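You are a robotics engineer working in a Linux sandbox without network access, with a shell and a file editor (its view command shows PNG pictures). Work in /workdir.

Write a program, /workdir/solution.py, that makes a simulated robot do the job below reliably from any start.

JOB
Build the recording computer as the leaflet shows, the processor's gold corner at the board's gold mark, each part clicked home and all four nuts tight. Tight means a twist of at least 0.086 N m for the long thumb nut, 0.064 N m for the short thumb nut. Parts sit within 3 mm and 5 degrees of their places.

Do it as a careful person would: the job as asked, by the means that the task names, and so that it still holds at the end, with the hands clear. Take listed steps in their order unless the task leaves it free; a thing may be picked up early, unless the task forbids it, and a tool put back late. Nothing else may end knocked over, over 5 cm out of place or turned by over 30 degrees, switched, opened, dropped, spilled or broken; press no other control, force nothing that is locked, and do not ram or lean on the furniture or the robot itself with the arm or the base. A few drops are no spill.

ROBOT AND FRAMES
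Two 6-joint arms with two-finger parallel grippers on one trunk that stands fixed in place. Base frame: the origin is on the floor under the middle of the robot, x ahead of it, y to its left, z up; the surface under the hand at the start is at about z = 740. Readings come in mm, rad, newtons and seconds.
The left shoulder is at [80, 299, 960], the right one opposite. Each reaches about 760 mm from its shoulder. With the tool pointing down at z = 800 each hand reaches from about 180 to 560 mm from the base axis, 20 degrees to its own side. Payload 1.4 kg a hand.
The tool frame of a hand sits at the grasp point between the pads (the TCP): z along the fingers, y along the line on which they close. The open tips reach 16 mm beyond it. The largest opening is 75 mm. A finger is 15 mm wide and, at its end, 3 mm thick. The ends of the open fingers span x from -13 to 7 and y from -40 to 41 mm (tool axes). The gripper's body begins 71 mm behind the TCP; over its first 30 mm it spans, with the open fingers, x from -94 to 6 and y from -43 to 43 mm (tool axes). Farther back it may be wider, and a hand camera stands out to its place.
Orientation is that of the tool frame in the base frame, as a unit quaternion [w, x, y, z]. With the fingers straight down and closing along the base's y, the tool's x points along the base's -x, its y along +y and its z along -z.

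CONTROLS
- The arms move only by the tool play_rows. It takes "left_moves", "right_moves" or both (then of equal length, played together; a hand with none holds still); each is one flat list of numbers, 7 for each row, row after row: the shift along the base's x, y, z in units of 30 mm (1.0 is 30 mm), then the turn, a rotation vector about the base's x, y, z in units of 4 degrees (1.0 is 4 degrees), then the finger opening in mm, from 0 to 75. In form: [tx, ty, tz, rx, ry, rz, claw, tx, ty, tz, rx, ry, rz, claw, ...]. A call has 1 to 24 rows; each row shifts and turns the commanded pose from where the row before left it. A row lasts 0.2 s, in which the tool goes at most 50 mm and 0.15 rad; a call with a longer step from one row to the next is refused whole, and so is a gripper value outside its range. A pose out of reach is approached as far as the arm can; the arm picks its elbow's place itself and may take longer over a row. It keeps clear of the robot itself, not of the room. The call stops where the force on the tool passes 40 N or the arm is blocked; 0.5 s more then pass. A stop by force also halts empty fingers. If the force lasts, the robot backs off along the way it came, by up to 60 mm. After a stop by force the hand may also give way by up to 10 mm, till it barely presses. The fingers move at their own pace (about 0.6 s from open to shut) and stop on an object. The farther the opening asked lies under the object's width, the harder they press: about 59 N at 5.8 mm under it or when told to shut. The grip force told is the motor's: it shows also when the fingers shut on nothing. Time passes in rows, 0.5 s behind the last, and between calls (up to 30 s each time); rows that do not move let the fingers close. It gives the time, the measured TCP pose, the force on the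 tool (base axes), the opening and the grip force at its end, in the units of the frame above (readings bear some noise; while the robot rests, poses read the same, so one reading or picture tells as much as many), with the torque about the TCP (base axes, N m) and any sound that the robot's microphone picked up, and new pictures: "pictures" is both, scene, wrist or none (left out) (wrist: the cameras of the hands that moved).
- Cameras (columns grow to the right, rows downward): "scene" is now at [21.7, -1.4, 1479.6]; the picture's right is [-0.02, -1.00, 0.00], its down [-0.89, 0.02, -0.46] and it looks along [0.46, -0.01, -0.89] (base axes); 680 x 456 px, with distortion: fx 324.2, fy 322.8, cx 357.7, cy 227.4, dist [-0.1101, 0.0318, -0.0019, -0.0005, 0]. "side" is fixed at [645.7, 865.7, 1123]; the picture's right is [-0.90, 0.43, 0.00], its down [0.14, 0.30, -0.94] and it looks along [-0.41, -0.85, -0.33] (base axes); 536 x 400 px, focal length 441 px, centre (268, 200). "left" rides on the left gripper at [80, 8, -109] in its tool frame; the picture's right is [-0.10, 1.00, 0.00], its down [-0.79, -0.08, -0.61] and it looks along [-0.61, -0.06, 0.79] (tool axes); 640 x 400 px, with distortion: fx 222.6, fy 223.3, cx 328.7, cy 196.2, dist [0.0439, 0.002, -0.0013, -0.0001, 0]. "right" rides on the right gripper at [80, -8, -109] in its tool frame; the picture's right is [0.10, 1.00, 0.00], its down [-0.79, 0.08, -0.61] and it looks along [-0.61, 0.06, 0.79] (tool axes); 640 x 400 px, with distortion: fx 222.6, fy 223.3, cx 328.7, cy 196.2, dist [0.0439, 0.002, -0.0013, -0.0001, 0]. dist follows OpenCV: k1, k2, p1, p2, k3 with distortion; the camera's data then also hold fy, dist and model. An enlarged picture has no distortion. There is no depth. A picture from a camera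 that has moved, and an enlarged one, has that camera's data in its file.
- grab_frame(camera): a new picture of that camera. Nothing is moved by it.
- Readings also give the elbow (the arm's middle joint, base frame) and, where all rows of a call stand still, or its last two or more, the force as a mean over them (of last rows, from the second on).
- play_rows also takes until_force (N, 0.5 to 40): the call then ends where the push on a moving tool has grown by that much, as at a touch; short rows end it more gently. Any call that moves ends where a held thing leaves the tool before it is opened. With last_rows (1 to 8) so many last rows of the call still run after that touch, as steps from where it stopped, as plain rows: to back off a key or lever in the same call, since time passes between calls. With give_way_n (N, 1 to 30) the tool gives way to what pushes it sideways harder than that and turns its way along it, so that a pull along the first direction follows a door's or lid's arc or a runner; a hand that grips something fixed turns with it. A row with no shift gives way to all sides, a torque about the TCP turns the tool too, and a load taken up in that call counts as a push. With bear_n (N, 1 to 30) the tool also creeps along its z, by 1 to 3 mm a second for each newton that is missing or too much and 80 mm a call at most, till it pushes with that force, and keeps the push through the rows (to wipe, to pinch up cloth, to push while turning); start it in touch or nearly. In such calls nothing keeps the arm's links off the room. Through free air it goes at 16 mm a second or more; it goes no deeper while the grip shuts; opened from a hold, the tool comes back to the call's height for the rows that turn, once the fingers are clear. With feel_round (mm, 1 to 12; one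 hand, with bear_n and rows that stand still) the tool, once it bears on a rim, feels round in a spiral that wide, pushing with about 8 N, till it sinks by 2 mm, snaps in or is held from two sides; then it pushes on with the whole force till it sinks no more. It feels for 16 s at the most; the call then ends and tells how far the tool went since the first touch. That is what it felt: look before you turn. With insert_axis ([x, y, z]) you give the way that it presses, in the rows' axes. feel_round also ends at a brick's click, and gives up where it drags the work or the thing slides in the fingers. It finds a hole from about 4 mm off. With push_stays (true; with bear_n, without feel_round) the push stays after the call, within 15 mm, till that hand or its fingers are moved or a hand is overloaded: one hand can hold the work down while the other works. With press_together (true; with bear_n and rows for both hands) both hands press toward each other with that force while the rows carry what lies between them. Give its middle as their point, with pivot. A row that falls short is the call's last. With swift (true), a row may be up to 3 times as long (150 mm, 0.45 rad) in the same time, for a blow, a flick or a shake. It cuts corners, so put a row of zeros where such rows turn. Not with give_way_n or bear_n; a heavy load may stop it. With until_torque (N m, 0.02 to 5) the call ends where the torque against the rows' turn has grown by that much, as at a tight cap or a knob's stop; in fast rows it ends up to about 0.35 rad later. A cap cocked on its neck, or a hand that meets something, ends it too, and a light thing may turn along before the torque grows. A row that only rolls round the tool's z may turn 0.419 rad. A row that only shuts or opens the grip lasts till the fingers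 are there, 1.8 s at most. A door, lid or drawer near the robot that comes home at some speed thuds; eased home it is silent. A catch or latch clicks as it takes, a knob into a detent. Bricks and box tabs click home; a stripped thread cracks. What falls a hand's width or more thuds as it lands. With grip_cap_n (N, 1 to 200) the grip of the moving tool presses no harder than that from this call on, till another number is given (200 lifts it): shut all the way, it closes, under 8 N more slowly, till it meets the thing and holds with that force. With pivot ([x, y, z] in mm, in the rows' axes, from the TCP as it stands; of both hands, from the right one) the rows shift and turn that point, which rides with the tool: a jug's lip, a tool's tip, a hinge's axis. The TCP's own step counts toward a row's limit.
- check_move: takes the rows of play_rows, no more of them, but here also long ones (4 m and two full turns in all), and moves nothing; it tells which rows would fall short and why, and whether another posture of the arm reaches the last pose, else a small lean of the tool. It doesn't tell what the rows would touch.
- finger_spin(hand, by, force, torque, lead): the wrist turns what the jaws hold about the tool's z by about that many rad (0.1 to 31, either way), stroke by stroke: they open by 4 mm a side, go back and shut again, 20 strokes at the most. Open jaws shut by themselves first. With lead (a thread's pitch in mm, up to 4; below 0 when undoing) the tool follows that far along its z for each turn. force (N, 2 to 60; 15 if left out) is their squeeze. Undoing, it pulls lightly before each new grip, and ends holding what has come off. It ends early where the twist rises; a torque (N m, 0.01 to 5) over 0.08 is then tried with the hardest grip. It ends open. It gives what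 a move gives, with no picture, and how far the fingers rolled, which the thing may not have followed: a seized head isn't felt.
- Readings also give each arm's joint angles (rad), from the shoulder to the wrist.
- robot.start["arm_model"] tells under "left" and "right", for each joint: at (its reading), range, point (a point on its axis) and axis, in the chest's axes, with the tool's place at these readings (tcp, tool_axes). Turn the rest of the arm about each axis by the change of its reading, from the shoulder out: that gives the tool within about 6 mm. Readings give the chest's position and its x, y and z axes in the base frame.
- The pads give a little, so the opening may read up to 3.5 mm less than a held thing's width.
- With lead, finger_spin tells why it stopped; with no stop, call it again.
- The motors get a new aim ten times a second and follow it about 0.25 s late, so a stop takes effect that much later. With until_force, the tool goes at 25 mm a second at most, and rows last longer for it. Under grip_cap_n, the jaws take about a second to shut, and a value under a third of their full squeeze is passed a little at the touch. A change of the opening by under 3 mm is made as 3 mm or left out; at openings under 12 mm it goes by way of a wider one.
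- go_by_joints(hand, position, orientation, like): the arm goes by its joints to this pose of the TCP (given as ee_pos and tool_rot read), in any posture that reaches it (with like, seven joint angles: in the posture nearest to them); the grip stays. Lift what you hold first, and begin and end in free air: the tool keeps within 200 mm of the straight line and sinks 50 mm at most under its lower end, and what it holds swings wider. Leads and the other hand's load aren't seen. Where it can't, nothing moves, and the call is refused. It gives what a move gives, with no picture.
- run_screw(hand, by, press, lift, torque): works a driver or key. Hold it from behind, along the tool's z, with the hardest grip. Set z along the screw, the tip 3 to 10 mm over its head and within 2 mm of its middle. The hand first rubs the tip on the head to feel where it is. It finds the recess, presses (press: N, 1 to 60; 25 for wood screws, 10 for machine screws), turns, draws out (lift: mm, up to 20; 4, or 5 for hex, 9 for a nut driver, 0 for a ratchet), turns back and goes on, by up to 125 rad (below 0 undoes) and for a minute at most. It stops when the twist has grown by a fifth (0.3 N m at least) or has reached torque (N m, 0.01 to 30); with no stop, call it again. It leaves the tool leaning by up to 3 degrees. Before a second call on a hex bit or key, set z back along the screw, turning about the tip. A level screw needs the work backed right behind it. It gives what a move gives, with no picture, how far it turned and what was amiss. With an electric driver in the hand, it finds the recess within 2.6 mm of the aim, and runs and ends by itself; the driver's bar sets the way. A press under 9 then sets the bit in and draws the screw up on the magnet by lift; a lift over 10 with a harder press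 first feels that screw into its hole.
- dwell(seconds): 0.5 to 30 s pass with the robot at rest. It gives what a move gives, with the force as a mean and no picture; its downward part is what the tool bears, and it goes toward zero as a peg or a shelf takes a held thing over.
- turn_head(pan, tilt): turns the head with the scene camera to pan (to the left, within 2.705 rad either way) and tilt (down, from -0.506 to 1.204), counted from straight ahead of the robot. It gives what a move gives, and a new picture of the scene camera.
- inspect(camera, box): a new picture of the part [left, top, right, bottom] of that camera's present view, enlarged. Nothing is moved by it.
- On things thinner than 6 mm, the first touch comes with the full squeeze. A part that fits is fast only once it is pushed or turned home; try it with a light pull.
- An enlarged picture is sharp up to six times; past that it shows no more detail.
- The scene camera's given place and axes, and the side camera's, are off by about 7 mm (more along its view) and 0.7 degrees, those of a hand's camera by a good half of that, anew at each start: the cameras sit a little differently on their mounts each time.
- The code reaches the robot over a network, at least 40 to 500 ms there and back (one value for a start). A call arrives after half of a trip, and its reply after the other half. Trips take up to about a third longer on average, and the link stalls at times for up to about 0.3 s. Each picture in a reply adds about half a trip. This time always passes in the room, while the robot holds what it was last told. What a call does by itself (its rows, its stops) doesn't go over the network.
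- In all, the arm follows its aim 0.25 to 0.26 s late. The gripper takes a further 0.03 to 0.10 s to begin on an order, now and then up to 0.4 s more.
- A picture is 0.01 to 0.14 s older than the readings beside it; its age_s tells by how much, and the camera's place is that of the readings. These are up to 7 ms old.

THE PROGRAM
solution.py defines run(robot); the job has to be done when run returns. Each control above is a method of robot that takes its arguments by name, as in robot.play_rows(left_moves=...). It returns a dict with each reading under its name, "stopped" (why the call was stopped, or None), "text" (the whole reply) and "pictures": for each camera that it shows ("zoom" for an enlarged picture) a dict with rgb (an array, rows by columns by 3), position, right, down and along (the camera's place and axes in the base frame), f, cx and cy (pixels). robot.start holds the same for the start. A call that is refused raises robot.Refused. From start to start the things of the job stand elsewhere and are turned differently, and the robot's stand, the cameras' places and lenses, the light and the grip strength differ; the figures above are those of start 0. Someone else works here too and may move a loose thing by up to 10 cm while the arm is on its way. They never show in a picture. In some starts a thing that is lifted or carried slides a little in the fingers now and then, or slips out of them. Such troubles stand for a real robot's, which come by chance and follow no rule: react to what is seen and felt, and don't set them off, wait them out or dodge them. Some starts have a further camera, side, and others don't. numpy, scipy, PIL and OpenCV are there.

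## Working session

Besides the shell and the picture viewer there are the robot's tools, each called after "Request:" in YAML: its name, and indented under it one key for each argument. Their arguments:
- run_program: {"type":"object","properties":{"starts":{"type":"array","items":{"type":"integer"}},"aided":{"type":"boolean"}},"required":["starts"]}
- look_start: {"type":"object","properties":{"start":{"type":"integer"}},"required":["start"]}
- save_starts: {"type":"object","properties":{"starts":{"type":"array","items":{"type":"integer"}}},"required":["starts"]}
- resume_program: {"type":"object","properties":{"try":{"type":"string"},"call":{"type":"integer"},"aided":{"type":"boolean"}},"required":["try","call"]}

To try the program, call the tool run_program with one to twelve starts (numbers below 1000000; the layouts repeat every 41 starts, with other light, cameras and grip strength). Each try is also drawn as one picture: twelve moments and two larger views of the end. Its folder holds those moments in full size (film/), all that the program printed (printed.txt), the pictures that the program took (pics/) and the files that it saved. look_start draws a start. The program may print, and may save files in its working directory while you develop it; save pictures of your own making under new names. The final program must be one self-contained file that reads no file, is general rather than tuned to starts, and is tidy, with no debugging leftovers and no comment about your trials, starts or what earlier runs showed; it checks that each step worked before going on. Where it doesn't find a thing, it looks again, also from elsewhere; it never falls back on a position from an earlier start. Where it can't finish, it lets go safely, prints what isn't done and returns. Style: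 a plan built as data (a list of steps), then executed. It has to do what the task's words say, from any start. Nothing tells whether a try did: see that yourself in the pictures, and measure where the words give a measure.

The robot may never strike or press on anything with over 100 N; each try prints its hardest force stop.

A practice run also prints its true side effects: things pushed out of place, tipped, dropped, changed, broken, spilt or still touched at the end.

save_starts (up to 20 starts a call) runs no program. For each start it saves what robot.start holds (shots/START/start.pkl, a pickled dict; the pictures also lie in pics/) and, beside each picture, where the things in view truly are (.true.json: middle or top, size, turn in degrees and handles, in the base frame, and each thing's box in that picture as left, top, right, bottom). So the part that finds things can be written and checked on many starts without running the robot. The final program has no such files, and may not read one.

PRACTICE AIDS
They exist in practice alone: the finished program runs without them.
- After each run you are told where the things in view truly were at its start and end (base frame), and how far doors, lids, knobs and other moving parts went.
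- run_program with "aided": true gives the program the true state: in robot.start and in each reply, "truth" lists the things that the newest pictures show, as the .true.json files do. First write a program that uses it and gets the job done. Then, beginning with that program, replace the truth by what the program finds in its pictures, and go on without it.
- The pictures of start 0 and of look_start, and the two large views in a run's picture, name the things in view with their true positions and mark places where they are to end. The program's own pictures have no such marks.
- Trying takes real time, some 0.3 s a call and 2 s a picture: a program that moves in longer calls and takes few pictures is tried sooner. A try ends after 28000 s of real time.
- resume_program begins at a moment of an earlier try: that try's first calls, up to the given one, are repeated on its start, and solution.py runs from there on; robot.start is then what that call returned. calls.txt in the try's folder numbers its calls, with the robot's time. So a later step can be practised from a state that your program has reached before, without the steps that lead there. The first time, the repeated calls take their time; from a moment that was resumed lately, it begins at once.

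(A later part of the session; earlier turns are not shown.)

```bash
cd /workdir && ls src dev exp && wc -l src/* && cat runs/031_start4/out.txt | head -60
```

```text
dev:
T004.pkl
__pycache__
arm_left.pkl
arm_right.pkl
ba.py
ba1.py
base.py
bias.py
board_par.pkl
cams.pkl
cards.pkl
charts0.pkl
ck.py
found0.pkl
found1.pkl
found10.pkl
found11.pkl
found12.pkl
found14.pkl
found2.pkl
found3.pkl
found4.pkl
found5.pkl
found6.pkl
found7.pkl
found8.pkl
found9.pkl
hook.py
lg.sh
lib.py
loc7.pkl
m_arm.py
m_board.py
m_board2.py
m_finger.py
m_grip.py
m_k.py
m_parts.py
m_play.py
m_play2.py
m_world.py
meas.py
meas_old.py
ov.py
sh.py
sheet.py
side0.pkl
survey_script.py
t1.py
t_find.py
t_lim.py
t_loc.py
t_palm.py
t_plan.py
t_w2.py
t_way.py
t_why.py
tab.py
world0.pkl
x1.py
x2.py

exp:
play.py
probe.py

src:
__pycache__
a_geometry.py
b_models.py
c_vision.py
d_finding.py
devlog.py
e_arm.py
f_bench.py
g_planning.py
h_skills.py
header.txt
i_job.py
      0 src/__pycache__
    257 src/a_geometry.py
    278 src/b_models.py
    450 src/c_vision.py
    155 src/d_finding.py
     27 src/devlog.py
    324 src/e_arm.py
    219 src/f_bench.py
    264 src/g_planning.py
    360 src/h_skills.py
      6 src/header.txt
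     78 src/i_job.py
   2418 totalwc: src/__pycache__: Is a directory
```

```bash
cd /workdir && cat src/header.txt src/a_geometry.py src/b_models.py
```

```text
"""Builds the recording computer with two arms.

The head's camera surveys the table. The hands' cameras find their own poses from the grain of the table and the
board, which corrects the arms' readings, and they find the parts by fitting their shapes to the edges in close-ups.
A planner picks the arm and the grasps for each part. PLAN, at the end, lists the steps in the leaflet's order.
"""
import functools
import itertools
import math
from collections import Counter
from dataclasses import dataclass

import cv2
import numpy as np
from scipy.sparse.csgraph import dijkstra
from scipy.spatial import ConvexHull
from scipy.spatial.transform import Rotation

TABLE = 740.0
HANDS = {"left": -1, "right": 1}
X, Y, Z = np.eye(3)
PI = np.pi
rad = np.radians
norm = np.linalg.norm
from devlog import LOG, SHOT, ST, MARK, RESUME  # dev


class Trouble(Exception):
    """A move or a step did not work as planned."""


class Astray(Trouble):
    """Something is not where it was taken to be."""


# ---------------------------------------------------------------- poses (4 x 4, mm)

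def shift(x=0.0, y=0.0, z=0.0):
    T = np.eye(4)
    T[:3, 3] = x, y, z
    return T


def turn(vector):
    T = np.eye(4)
    T[:3, :3] = cv2.Rodrigues(np.array(vector, float))[0]
    return T


def turn_of(T):
    return Rotation.from_matrix(T[:3, :3]).as_rotvec()


def at(T, point):
    """The pose T, moved to a point."""
    T = T.copy()
    T[:3, 3] = point
    return T


def axes(x, y, z, point=(0, 0, 0)):
    T = shift(*point)
    T[:3, :3] = np.array([x, y, z], float).T
    return T


def inv(T):
    return axes(*T[:3, :3], -T[:3, 3] @ T[:3, :3])


def apply(T, points):
    return np.asarray(points, float) @ T[:3, :3].T + T[:3, 3]


def nudged(T, step):
    """T turned about its own origin by step[:3] and shifted by step[3:], in the outer axes."""
    return at(turn(step[:3]) @ T, T[:3, 3] + step[3:])


def about(point, T):
    """The move T, made about a point."""
    return shift(*point) @ T @ shift(*-np.asarray(point))


def step_to(A, B):
    return np.r_[turn_of(B @ inv(A)), B[:3, 3] - A[:3, 3]]


def apart(A, B):
    """Distance in mm and angle in degrees between two poses."""
    step = step_to(A, B)
    return norm(step[3:]), np.degrees(norm(step[:3]))


def unit(v):
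    return v / np.maximum(norm(v, axis=-1, keepdims=True), 1e-9)


def yaw_of(T):
    return np.arctan2(T[1, 0], T[0, 0])


def flat(x, y, yaw, z=TABLE):
    return shift(x, y, z) @ turn(Z * yaw)


def downward(yaw, tilt=0.0, point=(0, 0, 0)):
    """A tool that points down, tipped forward by a tilt."""
    return at(turn(Z * yaw) @ turn(Y * (PI - tilt)), point)


def swing(a, b):
    """The least turn that takes direction a to direction b."""
    return turn(unit(np.cross(a, b)) * np.arccos(np.clip(unit(a) @ unit(b), -1, 1)))


# ---------------------------------------------------------------- shapes

class Shape:
    """Convex solids for sight and clearance, edges for fitting, and coloured spots for telling things apart.

    A row of edges holds a point, a direction, a weight by length for searching, and a more even one for fitting.
    """

    def __init__(self, spacing=2.5):
        self.spacing = spacing
        self.solids = []
        self.corners = []
        self.rollers = []
        self.wire = np.zeros((0, 3))
        self.edges = np.zeros((0, 8))
        self.spots = {}

    def _along(self, a, b, least=1):
        count = max(least, int(round(norm(b - a) / self.spacing)))
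        return a + np.outer((np.arange(count) + 0.5) / count, b - a)

    def line(self, a, b, weight=1.0):
        a, b = np.array(a, float), np.array(b, float)
        if weight:
            length = norm(b - a)
            points = self._along(a, b, min(4, math.ceil(length)))
            weights = weight * np.array([length / self.spacing, 4 * min(length, length ** 0.4 * 2) ** 0.7]) / len(points)
            self.edges = np.vstack([self.edges, [np.r_[p, unit(b - a), weights] for p in points]])
        return self

    def loop(self, corners, weight=1.0):
        for a, b in zip(corners, np.roll(corners, 1, axis=0)):
            self.line(a, b, weight)
        return self

    def rect(self, xs, ys, z, weight=1.0):
        return self.loop([(xs[i], ys[j], z) for i, j in ((0, 0), (1, 0), (1, 1), (0, 1))], weight)

    def ring(self, x, y, z, radius, weight=1.0):
        count = max(12, int(2 * PI * radius / self.spacing))
        a = np.arange(count) * 2 * PI / count
        points = np.c_[x + radius * np.cos(a), y + radius * np.sin(a), np.full(count, z)]
        tangents = np.c_[-np.sin(a), np.cos(a), 0 * a]
        if weight:
            weights = np.tile([weight, weight * 20 * radius ** 0.4 / count], (count, 1))
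            self.edges = np.vstack([self.edges, np.c_[points, tangents, weights]])
        return self

    def solid(self, corners):
        corners = np.array(corners, float)
        hull = ConvexHull(corners)
        middle = corners.mean(0)
        self.solids.append((np.unique(hull.equations.round(5), axis=0), middle, norm(corners - middle, axis=1).max()))
        self.corners.append(corners)
        wire = [corners[hull.vertices]]
        for face, others, plane in zip(hull.simplices, hull.neighbors, hull.equations):
            for k, other in enumerate(others):
                a, b = np.delete(face, k)
                if tuple(plane) < tuple(hull.equations[other]) and plane[:3] @ hull.equations[other][:3] < 0.99:
                    wire.append(self._along(corners[a], corners[b]))
        self.wire = np.vstack([self.wire] + wire)
        return self

    def box(self, xs, ys, zs, top=1.0, sides=1.0, foot=1.0):
        """A box; top, sides and foot weigh its edges in a fit."""
        self.solid(list(itertools.product(xs, ys, zs)))
        self.rect(xs, ys, zs[1], top).rect(xs, ys, zs[0], foot)
        for x, y in itertools.product(xs, ys):
            self.line((x, y, zs[0]), (x, y, zs[1]), sides)
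        return self

    def rod(self, x, y, radius, zs, top=1.0, sides=1.0, foot=1.0):
        a = np.arange(8) * PI / 4
        self.solid([(x + radius * np.cos(t), y + radius * np.sin(t), z) for t in a for z in zs])
        self.ring(x, y, zs[1], radius, top).ring(x, y, zs[0], radius, foot)
        if sides:
            self.rollers.append((self._along(np.array([x, y, zs[0]]), np.array([x, y, zs[1]])), radius, sides))
        return self

    def paint(self, colour, xs, ys, zs, count=5):
        grid = [np.linspace(*span, count) if np.ndim(span) else [span] for span in (xs, ys, zs)]
        return self.dots(colour, list(itertools.product(*grid)))

    def dots(self, colour, points):
        self.spots[colour] = np.vstack([self.spots.get(colour, np.zeros((0, 3))), points])
        return self

    def outline(self, eye):
        """Edge points, their directions and weights as seen from an eye, with the flanks of rods."""
        rows = [self.edges]
        for axis, radius, weight in self.rollers:
            aside = unit(np.cross(Z, eye - axis[0])) * radius
            rows += [np.c_[axis + s * aside, np.tile(np.r_[Z, weight, weight * 5 / len(axis) ** 0.6], (len(axis), 1))] for s in (1, -1)]
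        return np.vstack(rows)

    def hides(self, eye, points, margin=-0.1):
        """Which points lie behind or in the shape, grown by a margin, as seen from an eye."""
        hidden = np.zeros(len(points), bool)
        length = norm(points - eye, axis=1)
        ways = (points - eye) / np.maximum(length, 1e-6)[:, None]
        for planes, middle, size in self.solids:
            depth = np.clip(ways @ (middle - eye), 0, length)
            near = np.flatnonzero(~hidden & (norm(eye + ways * depth[:, None] - middle, axis=1) < size + 2 * abs(margin)))
            if len(near):
                rate = ways[near] @ planes[:, :3].T
                rate[abs(rate) < 1e-9] = 1e-9
                meet = (margin - planes[:, :3] @ eye - planes[:, 3]) / rate
                enter = np.where(rate < 0, meet, 0).max(1)
                leave = np.where(rate > 0, meet, np.inf).min(1)
                hidden[near] = (enter < leave) & (enter < length[near] - 0.2)
        return hidden

    def distance(self, points, enough):
        """The least distance from points to the shape, exact only below `enough`."""
        least = enough
        for planes, middle, size in self.solids:
            near = points[((points - middle) ** 2).sum(1) < (size + max(least, 0)) ** 2]
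            if len(near):
                least = min(least, (near @ planes[:, :3].T + planes[:, 3]).max(1).min())
        return least

    def ball(self):
        if not hasattr(self, "_ball"):
            middle = (self.wire.max(0) + self.wire.min(0)) / 2
            self._ball = middle, norm(self.wire - middle, axis=1).max()
        return self._ball


def hidden(bodies, eye, points, margin=-0.1):
    """Which points are hidden by any of the bodies, given as (shape, pose)."""
    result = np.zeros(len(points), bool)
    for shape, T in bodies:
        back = inv(T)
        result |= shape.hides(apply(back, eye), apply(back, points), margin)
    return result


def clearance(movers, bodies, enough=12.0):
    """The least gap between two lists of bodies, exact only below `enough`."""
    least = enough
    for (a, A), (b, B) in itertools.product(movers, bodies):
        (middle_a, size_a), (middle_b, size_b) = a.ball(), b.ball()
        if norm(apply(A, middle_a) - apply(B, middle_b)) < size_a + size_b + least:
            T = inv(B) @ A
            least = b.distance(apply(T, a.wire), least)
            least = a.distance(apply(inv(T), b.wire), least)
    return least
from a_geometry import *


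# ---------------------------------------------------------------- the robot's own shapes

def pm(half, middle=0.0):
    return middle - half, middle + half


def finger_shape(side):
    """One finger, its inner face at y = 0."""
    shape = Shape(3.0)
    levels = ((16, -5, 3), (3, -17, 5.1), (-11, -33, 7.6), (-35, -72, 17), (-60, -100, 22))
    for pair in zip(levels, levels[1:]):
        shape.solid([(x, y, z) for z, back, thick in pair
                     for x, y in ((6.3, 0), (back, 0), (6.3, side * thick), (back, side * 0.6 * thick))])
    return shape


def finger_outline(opening):
    """The edges of both fingers that the hand's camera sees."""
    shape = Shape(1.0)
    outer = ((3.06, 14.4), (4.93, 3.9), (6.5, -5.1), (7.6, -11.1), (10.06, -17.1), (13.4, -25.1))
    inner = ((6.3, 16), (-4.6, 16), (-7.7, 12.9), (-16.7, 2.9), (-23, -7.1))
    for side in (1, -1):
        y = side * opening / 2
        for chain in ([(6.3, y + side * t, z) for t, z in outer], [(x, y, z) for x, z in inner]):
            for a, b in zip(chain, chain[1:]):
                shape.line(a, b)
        shape.line((6.3, y + side * 0.4, 16), (6.3, y + side * 2.4, 16), 4)
    return shape


FINGERS = {side: finger_shape(side) for side in (1, -1)}
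PALM = (Shape(8.0).box((-96, 8), pm(44), (-87, -58)).rod(-44, 0, 34, (-200, -85)).box((-85, 5), pm(40), (-280, -195))
        .box((-20, 70), pm(14), (-135, -115)).box((62, 100), pm(26), (-140, -104)))
FOREARM_SHAPE = Shape(15.0).rod(0, 0, 48, (-35, 280))
TRUNK = Shape(15.0).box((-100, 165), pm(432), (798, 866)).box((-100, 115), pm(250), (600, 800))
TABLE_TOP = Shape(400.0).box((0, 1200), pm(1000), (TABLE - 200, TABLE))


def finger_bodies(tool, opening):
    return [(shape, tool @ shift(y=side * opening / 2)) for side, shape in FINGERS.items()]


def hand_bodies(tool, opening):
    return finger_bodies(tool, opening) + [(PALM, tool)]


# ---------------------------------------------------------------- the frame with its board; z = 0 is the table

BOARD_TOP = 26.4
MEMORY_SLOTS = [(x, 41.8) for x in (-82, 82, -104, 104)]
STUDS = [(x, 50) for x in (-52, 52)]
POSTS = [(-141, -58.2), (-141, -103.1)]
BAYS = [(145, 30), (173, 30)]


def frame_shape():
    shape = Shape(4.0).box((-156, 192), pm(130), (8.6, 12.6), foot=0.3).box(pm(122), pm(122), (24.8, BOARD_TOP), foot=0.3)

    def socket(xs, ys, top):
        shape.box(xs, ys, (BOARD_TOP, top), foot=0.5)

    for x, y in MEMORY_SLOTS:
        socket(pm(3.47, x), pm(71, y), 32.4)
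    socket((-110.5, -19.5), pm(4.04, -58), 37.4)
    socket((-110.5, -83), pm(4.04, -103), 37.4)
    socket(pm(14, 82), pm(14, -82), 31.4)
    socket(pm(23.5), pm(23.5, 50), 31.4)
    for x, y in itertools.product((-18.5, 18.5), (31.5, 68.5)):
        shape.box(pm(5, x), pm(5, y), (31.4, 34.4), 0, 0, 0)
    for x, y in STUDS:
        shape.rod(x, y, 3.6, (BOARD_TOP, 40), 0.3, 0.3, 0).rod(x, y, 2, (40, 57), 0.3, 0.3, 0)
    for x, y in POSTS:
        shape.rod(x, y, 4.6, (12.6, 91.3), 0.5, 0.3, 0).rod(x, y, 2, (91.3, 102), 0.5, 0.3, 0)
    for x, y in BAYS:
        shape.box(pm(8.1, x), pm(39.8, y), (12.6, 32.6))
    shape.box(pm(42), (84, 106), (BOARD_TOP, 37), 0, 0, 0)
    shape.paint("green", (-60, 60), (-115, -15), BOARD_TOP).paint("green", (-68, -30), (20, 80), BOARD_TOP, 3)
    return shape.paint("grey", (128, 186), (-124, -50), 12.6).paint("grey", (-152, -130), (-30, 124), 12.6)


# ---------------------------------------------------------------- the parts; z = 0 is a part's lowest point

def processor_shape():
    shape = Shape(1.5).box(pm(20), pm(20), (0, 2), sides=0, foot=0.5).box(pm(19.1), pm(19.1), (2, 6.2), foot=0.3)
    shape.line((-5.1, -19.1, 6.2), (-19.1, -5.1, 6.2), 3)
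    shape.dots("gold", [(x - 17, y - 17, 6.2) for x in (0, 2, 4, 6) for y in (0, 2, 4, 6) if x + y < 8])
    return shape.paint("grey", (-5, 16), (-5, 16), 6.2)


def heat_sink_shape():
    shape = Shape().box(pm(60), pm(9), (4, 7), sides=0, foot=0.3).box(pm(28), pm(28), (7, 36.1), top=0.3)
    shape.box(pm(28), pm(28), (36.1, 41.1), foot=0).rect(pm(25.3), pm(25.3), 41.1).box(pm(18), pm(18), (0, 4), 0, 0, 0)
    for x in (-52, 52):
        shape.ring(x, 0, 7, 2.7).paint("grey", pm(4, 0.8 * x), pm(6), 7, 3)
    return shape.paint("grey", pm(23), pm(23), 41.1)


def fan_shape():
    shape = Shape().box(pm(25), pm(25), (0, 20)).ring(0, 0, 20, 23.4, 0.5)
    shape.dots("blue", [(r * np.cos(a), r * np.sin(a), 20) for r in (12, 16, 19) for a in np.arange(16) * PI / 8])
    return shape.dots("grey", [(x, y, 20) for x in (-22, 22) for y in (-22, 22)] + [(0, 0, 20)])


def chip_cooler_shape():
    shape = Shape(2.0).box(pm(18), pm(18), (5.4, 21)).box(pm(10), pm(10), (0, 5.4), 0, 0, 0)
    return shape.paint("purple", pm(16), pm(16), 21, 7)


def nut_shape(height, colour):
    shape = Shape(1.5).rod(0, 0, 10, (height - 12, height), 1, 0.5, 0.4).rod(0, 0, 5.5, (0, height - 12), 0, 0.4, 0.5)
    shape.ring(0, 0, height, 2.25, 1.5).ring(0, 0, 0, 2.25, 1.5)
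    around = [(np.cos(a), np.sin(a)) for a in np.arange(12) * PI / 6]
    rings = ((7, height), (4.5, height), (4, 0), (10, height - 6), (5.5, 0.5 * (height - 12)), (8, height - 12))
    return shape.dots(colour, [(r * c, r * s, z) for r, z in rings for c, s in around])


def memory_shape():
    shape = Shape(3.0).box(pm(3.3), pm(65.2), (6.8, 38.8)).box(pm(0.8), pm(66.7), (0, 6.8), 0, 0.3, 0.3)
    shape.rect(pm(2.4), pm(60), 39).paint("grey", 0, pm(56), 39, 12)
    for x, ys in itertools.product((-3.3, 3.3), ((-61, -25), (25, 61))):
        shape.paint("red", x, ys, (16, 35), 4)
    return shape


def card_shape(length, tongue):
    """A card; x = 0 at the hole in its tab, y = 0 in its board."""
    shape = Shape(3.0).box((-7.8, 14.5), pm(8), (62.2, 63), 2, 0, 0).ring(0, 0, 63, 3).box((14.1, 15), (-14, 6.2), (9, 63))
    return shape.box((15, length), pm(0.8), (8.5, 61), foot=0.7).box((32.7, tongue), pm(0.8), (0, 8.5), 0, 1, 1)


def graphics_shape():
    shape = card_shape(165, 119.3).box((43, 157), (-15.8, -0.8), (11, 58.5), 0.7, 0.7, 0.7)
    shape.paint("grey", (25, 158), 0.8, (15, 55), 7).paint("grey", (48, 152), -15.8, (15, 55), 7)
    return shape.paint("grey", (48, 152), (-12, -4), 58.5)


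def sound_shape():
    shape = card_shape(127, 55.8).box((54, 118), (-11, -0.8), (15, 54), 0.6, 0.6, 0.6)
    shape.box((15, 29), (-11, -0.8), (14, 54), 0.4, 0.4, 0.4)
    shape.paint("blue", (25, 122), 0.8, (15, 55), 7).paint("blue", (58, 114), -11, (18, 51), 6)
    return shape.paint("blue", (58, 114), (-9, -3), 54)


def drive_shape():
    shape = Shape(3.0).box(pm(3.5), pm(35), (0, 100), foot=0.5)
    shape.loop([(-3.55, y, z) for y, z in ((-27.6, 39.5), (27.6, 39.5), (27.6, 88.5), (-27.6, 88.5))])
    for y in (-1, 1):
        shape.paint("orange", -3.5, pm(1.5, 24.5 * y), (43, 85), 4).paint("grey", -3.5, 31.5 * y, (30, 95))
    return shape.paint("orange", -3.5, pm(22), (42, 45), 4).paint("grey", 0, pm(30), 100, 8)


# ---------------------------------------------------------------- what else stands on the table

def pin_board_shape():
    shape = Shape(4.0).box(pm(100), pm(22), (0, 10), foot=0.5)
    for x in (-75, -25, 25, 75):
        shape.rod(x, 0, 2, (10, 20), 0.2, 0, 0)
    return shape


def leaflet_shape(height):
    """The leaflet on its stand, up to a height."""
    lean = 0.27 * height
    shape = Shape(5.0).solid([(x, y, z) for y in pm(210) for x, z in ((0, 0), (lean, height), (2.2 * lean, 0))])
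    shape.line((-0.2, -210, 1), (-0.2, 210, 1))
    for y in pm(210):
        shape.line((-0.2, y, 1), (lean - 0.2, y, height), 3)
    return shape.paint("grey", 1.2, pm(204), 5, 40)


# ---------------------------------------------------------------- kinds of things

@dataclass(eq=False)
class Rest:
    """A way to lie: the side that points down, the height of what bears it, and how far it may stray from both."""
    down: np.ndarray
    height: float = 0.0
    degrees: float = 0.5
    mm: float = 0.5
    rare: bool = False
    level: tuple = (0, 0, 0)    # an axis about which it cannot lean


@dataclass(eq=False)
class Grasp:
    pose: np.ndarray            # of the tool, in the part's frame
    width: float
    cost: float


def pinch(axis, width, points, cost=0.0):
    """Grasps that close along an axis at one of the points, the best point first, with the fingers at any angle."""
    first = np.roll(axis, 1)
    for point, sign, angle in itertools.product(points, (1, -1), rad(np.arange(0, 360, 15))):
        way = apply(turn(axis * angle), first)
        pose = axes(np.cross(sign * axis, way), sign * axis, way, point) @ shift(-0.7, 0, -12)
        yield Grasp(pose, width, cost + norm(np.subtract(point, points[0])) / 40)


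@dataclass(eq=False)
class Kind:
    name: str
    shape: Shape
    colour: str                 # what gives it away in a picture
    folds: int                  # how many turns about its z leave it the same; 0 if it is round
    rests: list
    pinches: list = ()

    def resting(self, rest, yaw):
        """Its pose in that rest, with its middle over the origin."""
        T = turn(Z * yaw) @ (turn(Y * PI) if rest.down[2] > 0.99 else swing(rest.down, -Z))
        x, y, _ = apply(T, self.shape.ball()[0])
        return shift(-x, -y, TABLE + rest.height - apply(T, self.shape.wire)[:, 2].min()) @ T

    def likenesses(self):
        """The turns that leave it the same."""
        return np.array([turn(Z * a) for a in np.linspace(0, 2 * PI, self.folds or 24, endpoint=False)])

    def grasps(self):
        """Its grasps in which nothing but the pads touches it."""
        body = [(self.shape, np.eye(4))]
        return [grasp for entry in self.pinches for grasp in pinch(*entry)
                if clearance(finger_bodies(grasp.pose, grasp.width + 2), body, 1) > 0
                and clearance([(PALM, grasp.pose)], body, 6) > 5]


def block(name, length, width, height):
    return Kind(name, Shape(4.0).box(pm(length / 2), pm(width / 2), (0, height), foot=0.5), "", 2, [Rest(-Z)])


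def tumbled(*downs):
    return [Rest(down, 0, 3, 3, True) for down in downs]


def nut_rests(side):
    return [Rest(down, height, degrees) for down, degrees in ((-Z, 0.5), (Z, 0.5), (side, 3)) for height in (0, 10)]


def upright(*heights):
    return [(0, 0, z) for z in heights]


CARD_RESTS = [Rest(-Z, 8, 2, level=Y)] + [Rest(side * Y, 0, 6, 6) for side in (1, -1)] + [
    Rest(unit(side * Y + lean * Z), 3, 8, 6, True) for side in (1, -1) for lean in (0.3, -0.3)]

FRAME = Kind("frame", frame_shape(), "green", 1, [Rest(-Z, 8.6 + dz, 0.3, 15) for dz in (0, -14, 14)])
LEAFLET_FOOT = Kind("leaflet", leaflet_shape(60), "", 1, [Rest(-Z)])
LEAFLET = Kind("leaflet", leaflet_shape(320), "", 1, [Rest(-Z)])
PIN_BOARD = Kind("pin board", pin_board_shape(), "", 2, [Rest(-Z)])
MEMORY_RACK = block("memory rack", 132, 151, 14)
CARD_RACK = block("card rack", 170, 122, 16)
STAND = block("stand", 140, 90, 18)
PROCESSOR = Kind("processor", processor_shape(), "gold", 1, [Rest(-Z, 26), Rest(-Z, rare=True)] + tumbled(Z),
                 [(axis, 40, upright(4.5, 6, 7.5)) for axis in (X, Y)])
HEAT_SINK = Kind("heat sink", heat_sink_shape(), "grey", 2, [Rest(-Z)] + tumbled(Z, Y),
                 [(axis, 56, upright(26, 33)) for axis in (X, Y)])
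LONG_NUT = Kind("long nut", nut_shape(46, "grey"), "", 0, nut_rests(unit(X - 0.132 * Z)), [(Y, 20, upright(39))])
FAN = Kind("fan", fan_shape(), "blue", 4, [Rest(-Z)] + tumbled(X), [(X, 50, upright(12, 15))])
MEMORY = Kind("memory stick", memory_shape(), "red", 2, [Rest(-Z, 6.5, 3, level=X)] + tumbled(X),
              [(X, 6.6, [(0, y, z) for y in (0, 14, 35, 55) for z in (26, 32)]), (Z, 39, [(0, 0, 19.5), (0, 35, 19.5)], 1)])
CHIP_COOLER = Kind("chip cooler", chip_cooler_shape(), "purple", 4, [Rest(-Z)] + tumbled(X), [(X, 36, upright(12, 15))])
GRAPHICS = Kind("graphics card", graphics_shape(), "grey", 1, CARD_RESTS,
                [(Y, 16.6, [(x, -7.5, z) for x, z in ((76, 44), (60, 44), (95, 44), (120, 44), (145, 35))]),
                 (Z, 61, [(x, y, 30.5) for x in (90, 65, 112) for y in (0, -4)], 0.3),
                 (Z, 47.5, [(x, -8, 34.75) for x in (90, 65, 120)], 0.3)])
SOUND = Kind("sound card", sound_shape(), "blue", 1, CARD_RESTS,
             [(Y, 11.8, [(x, -5.1, z) for x, z in ((62, 44), (80, 44), (105, 35))]), (Y, 1.6, [(42, 0, 50)]),
              (Z, 52.5, [(x, y, 34.75) for x in (70, 100) for y in (0, -4)], 0.3),
              (Z, 39, [(x, -7, 34.5) for x in (70, 100)], 0.3)])
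SHORT_NUT = Kind("short nut", nut_shape(17, "gold"), "gold", 0, nut_rests(X), [(Y, 20, upright(10, 12.5))])
DRIVE = Kind("drive", drive_shape(), "orange", 1, [Rest(-Z, 5, 2, level=X)] + tumbled(X, -X),
             [(X, 7, [(0, 0, 80), (0, 0, 90), (0, 20, 80), (0, -20, 80), (0, 20, 50), (0, -20, 50), (0, 0, 20)]),
              (Y, 70, upright(80, 50), 1.5)])
```

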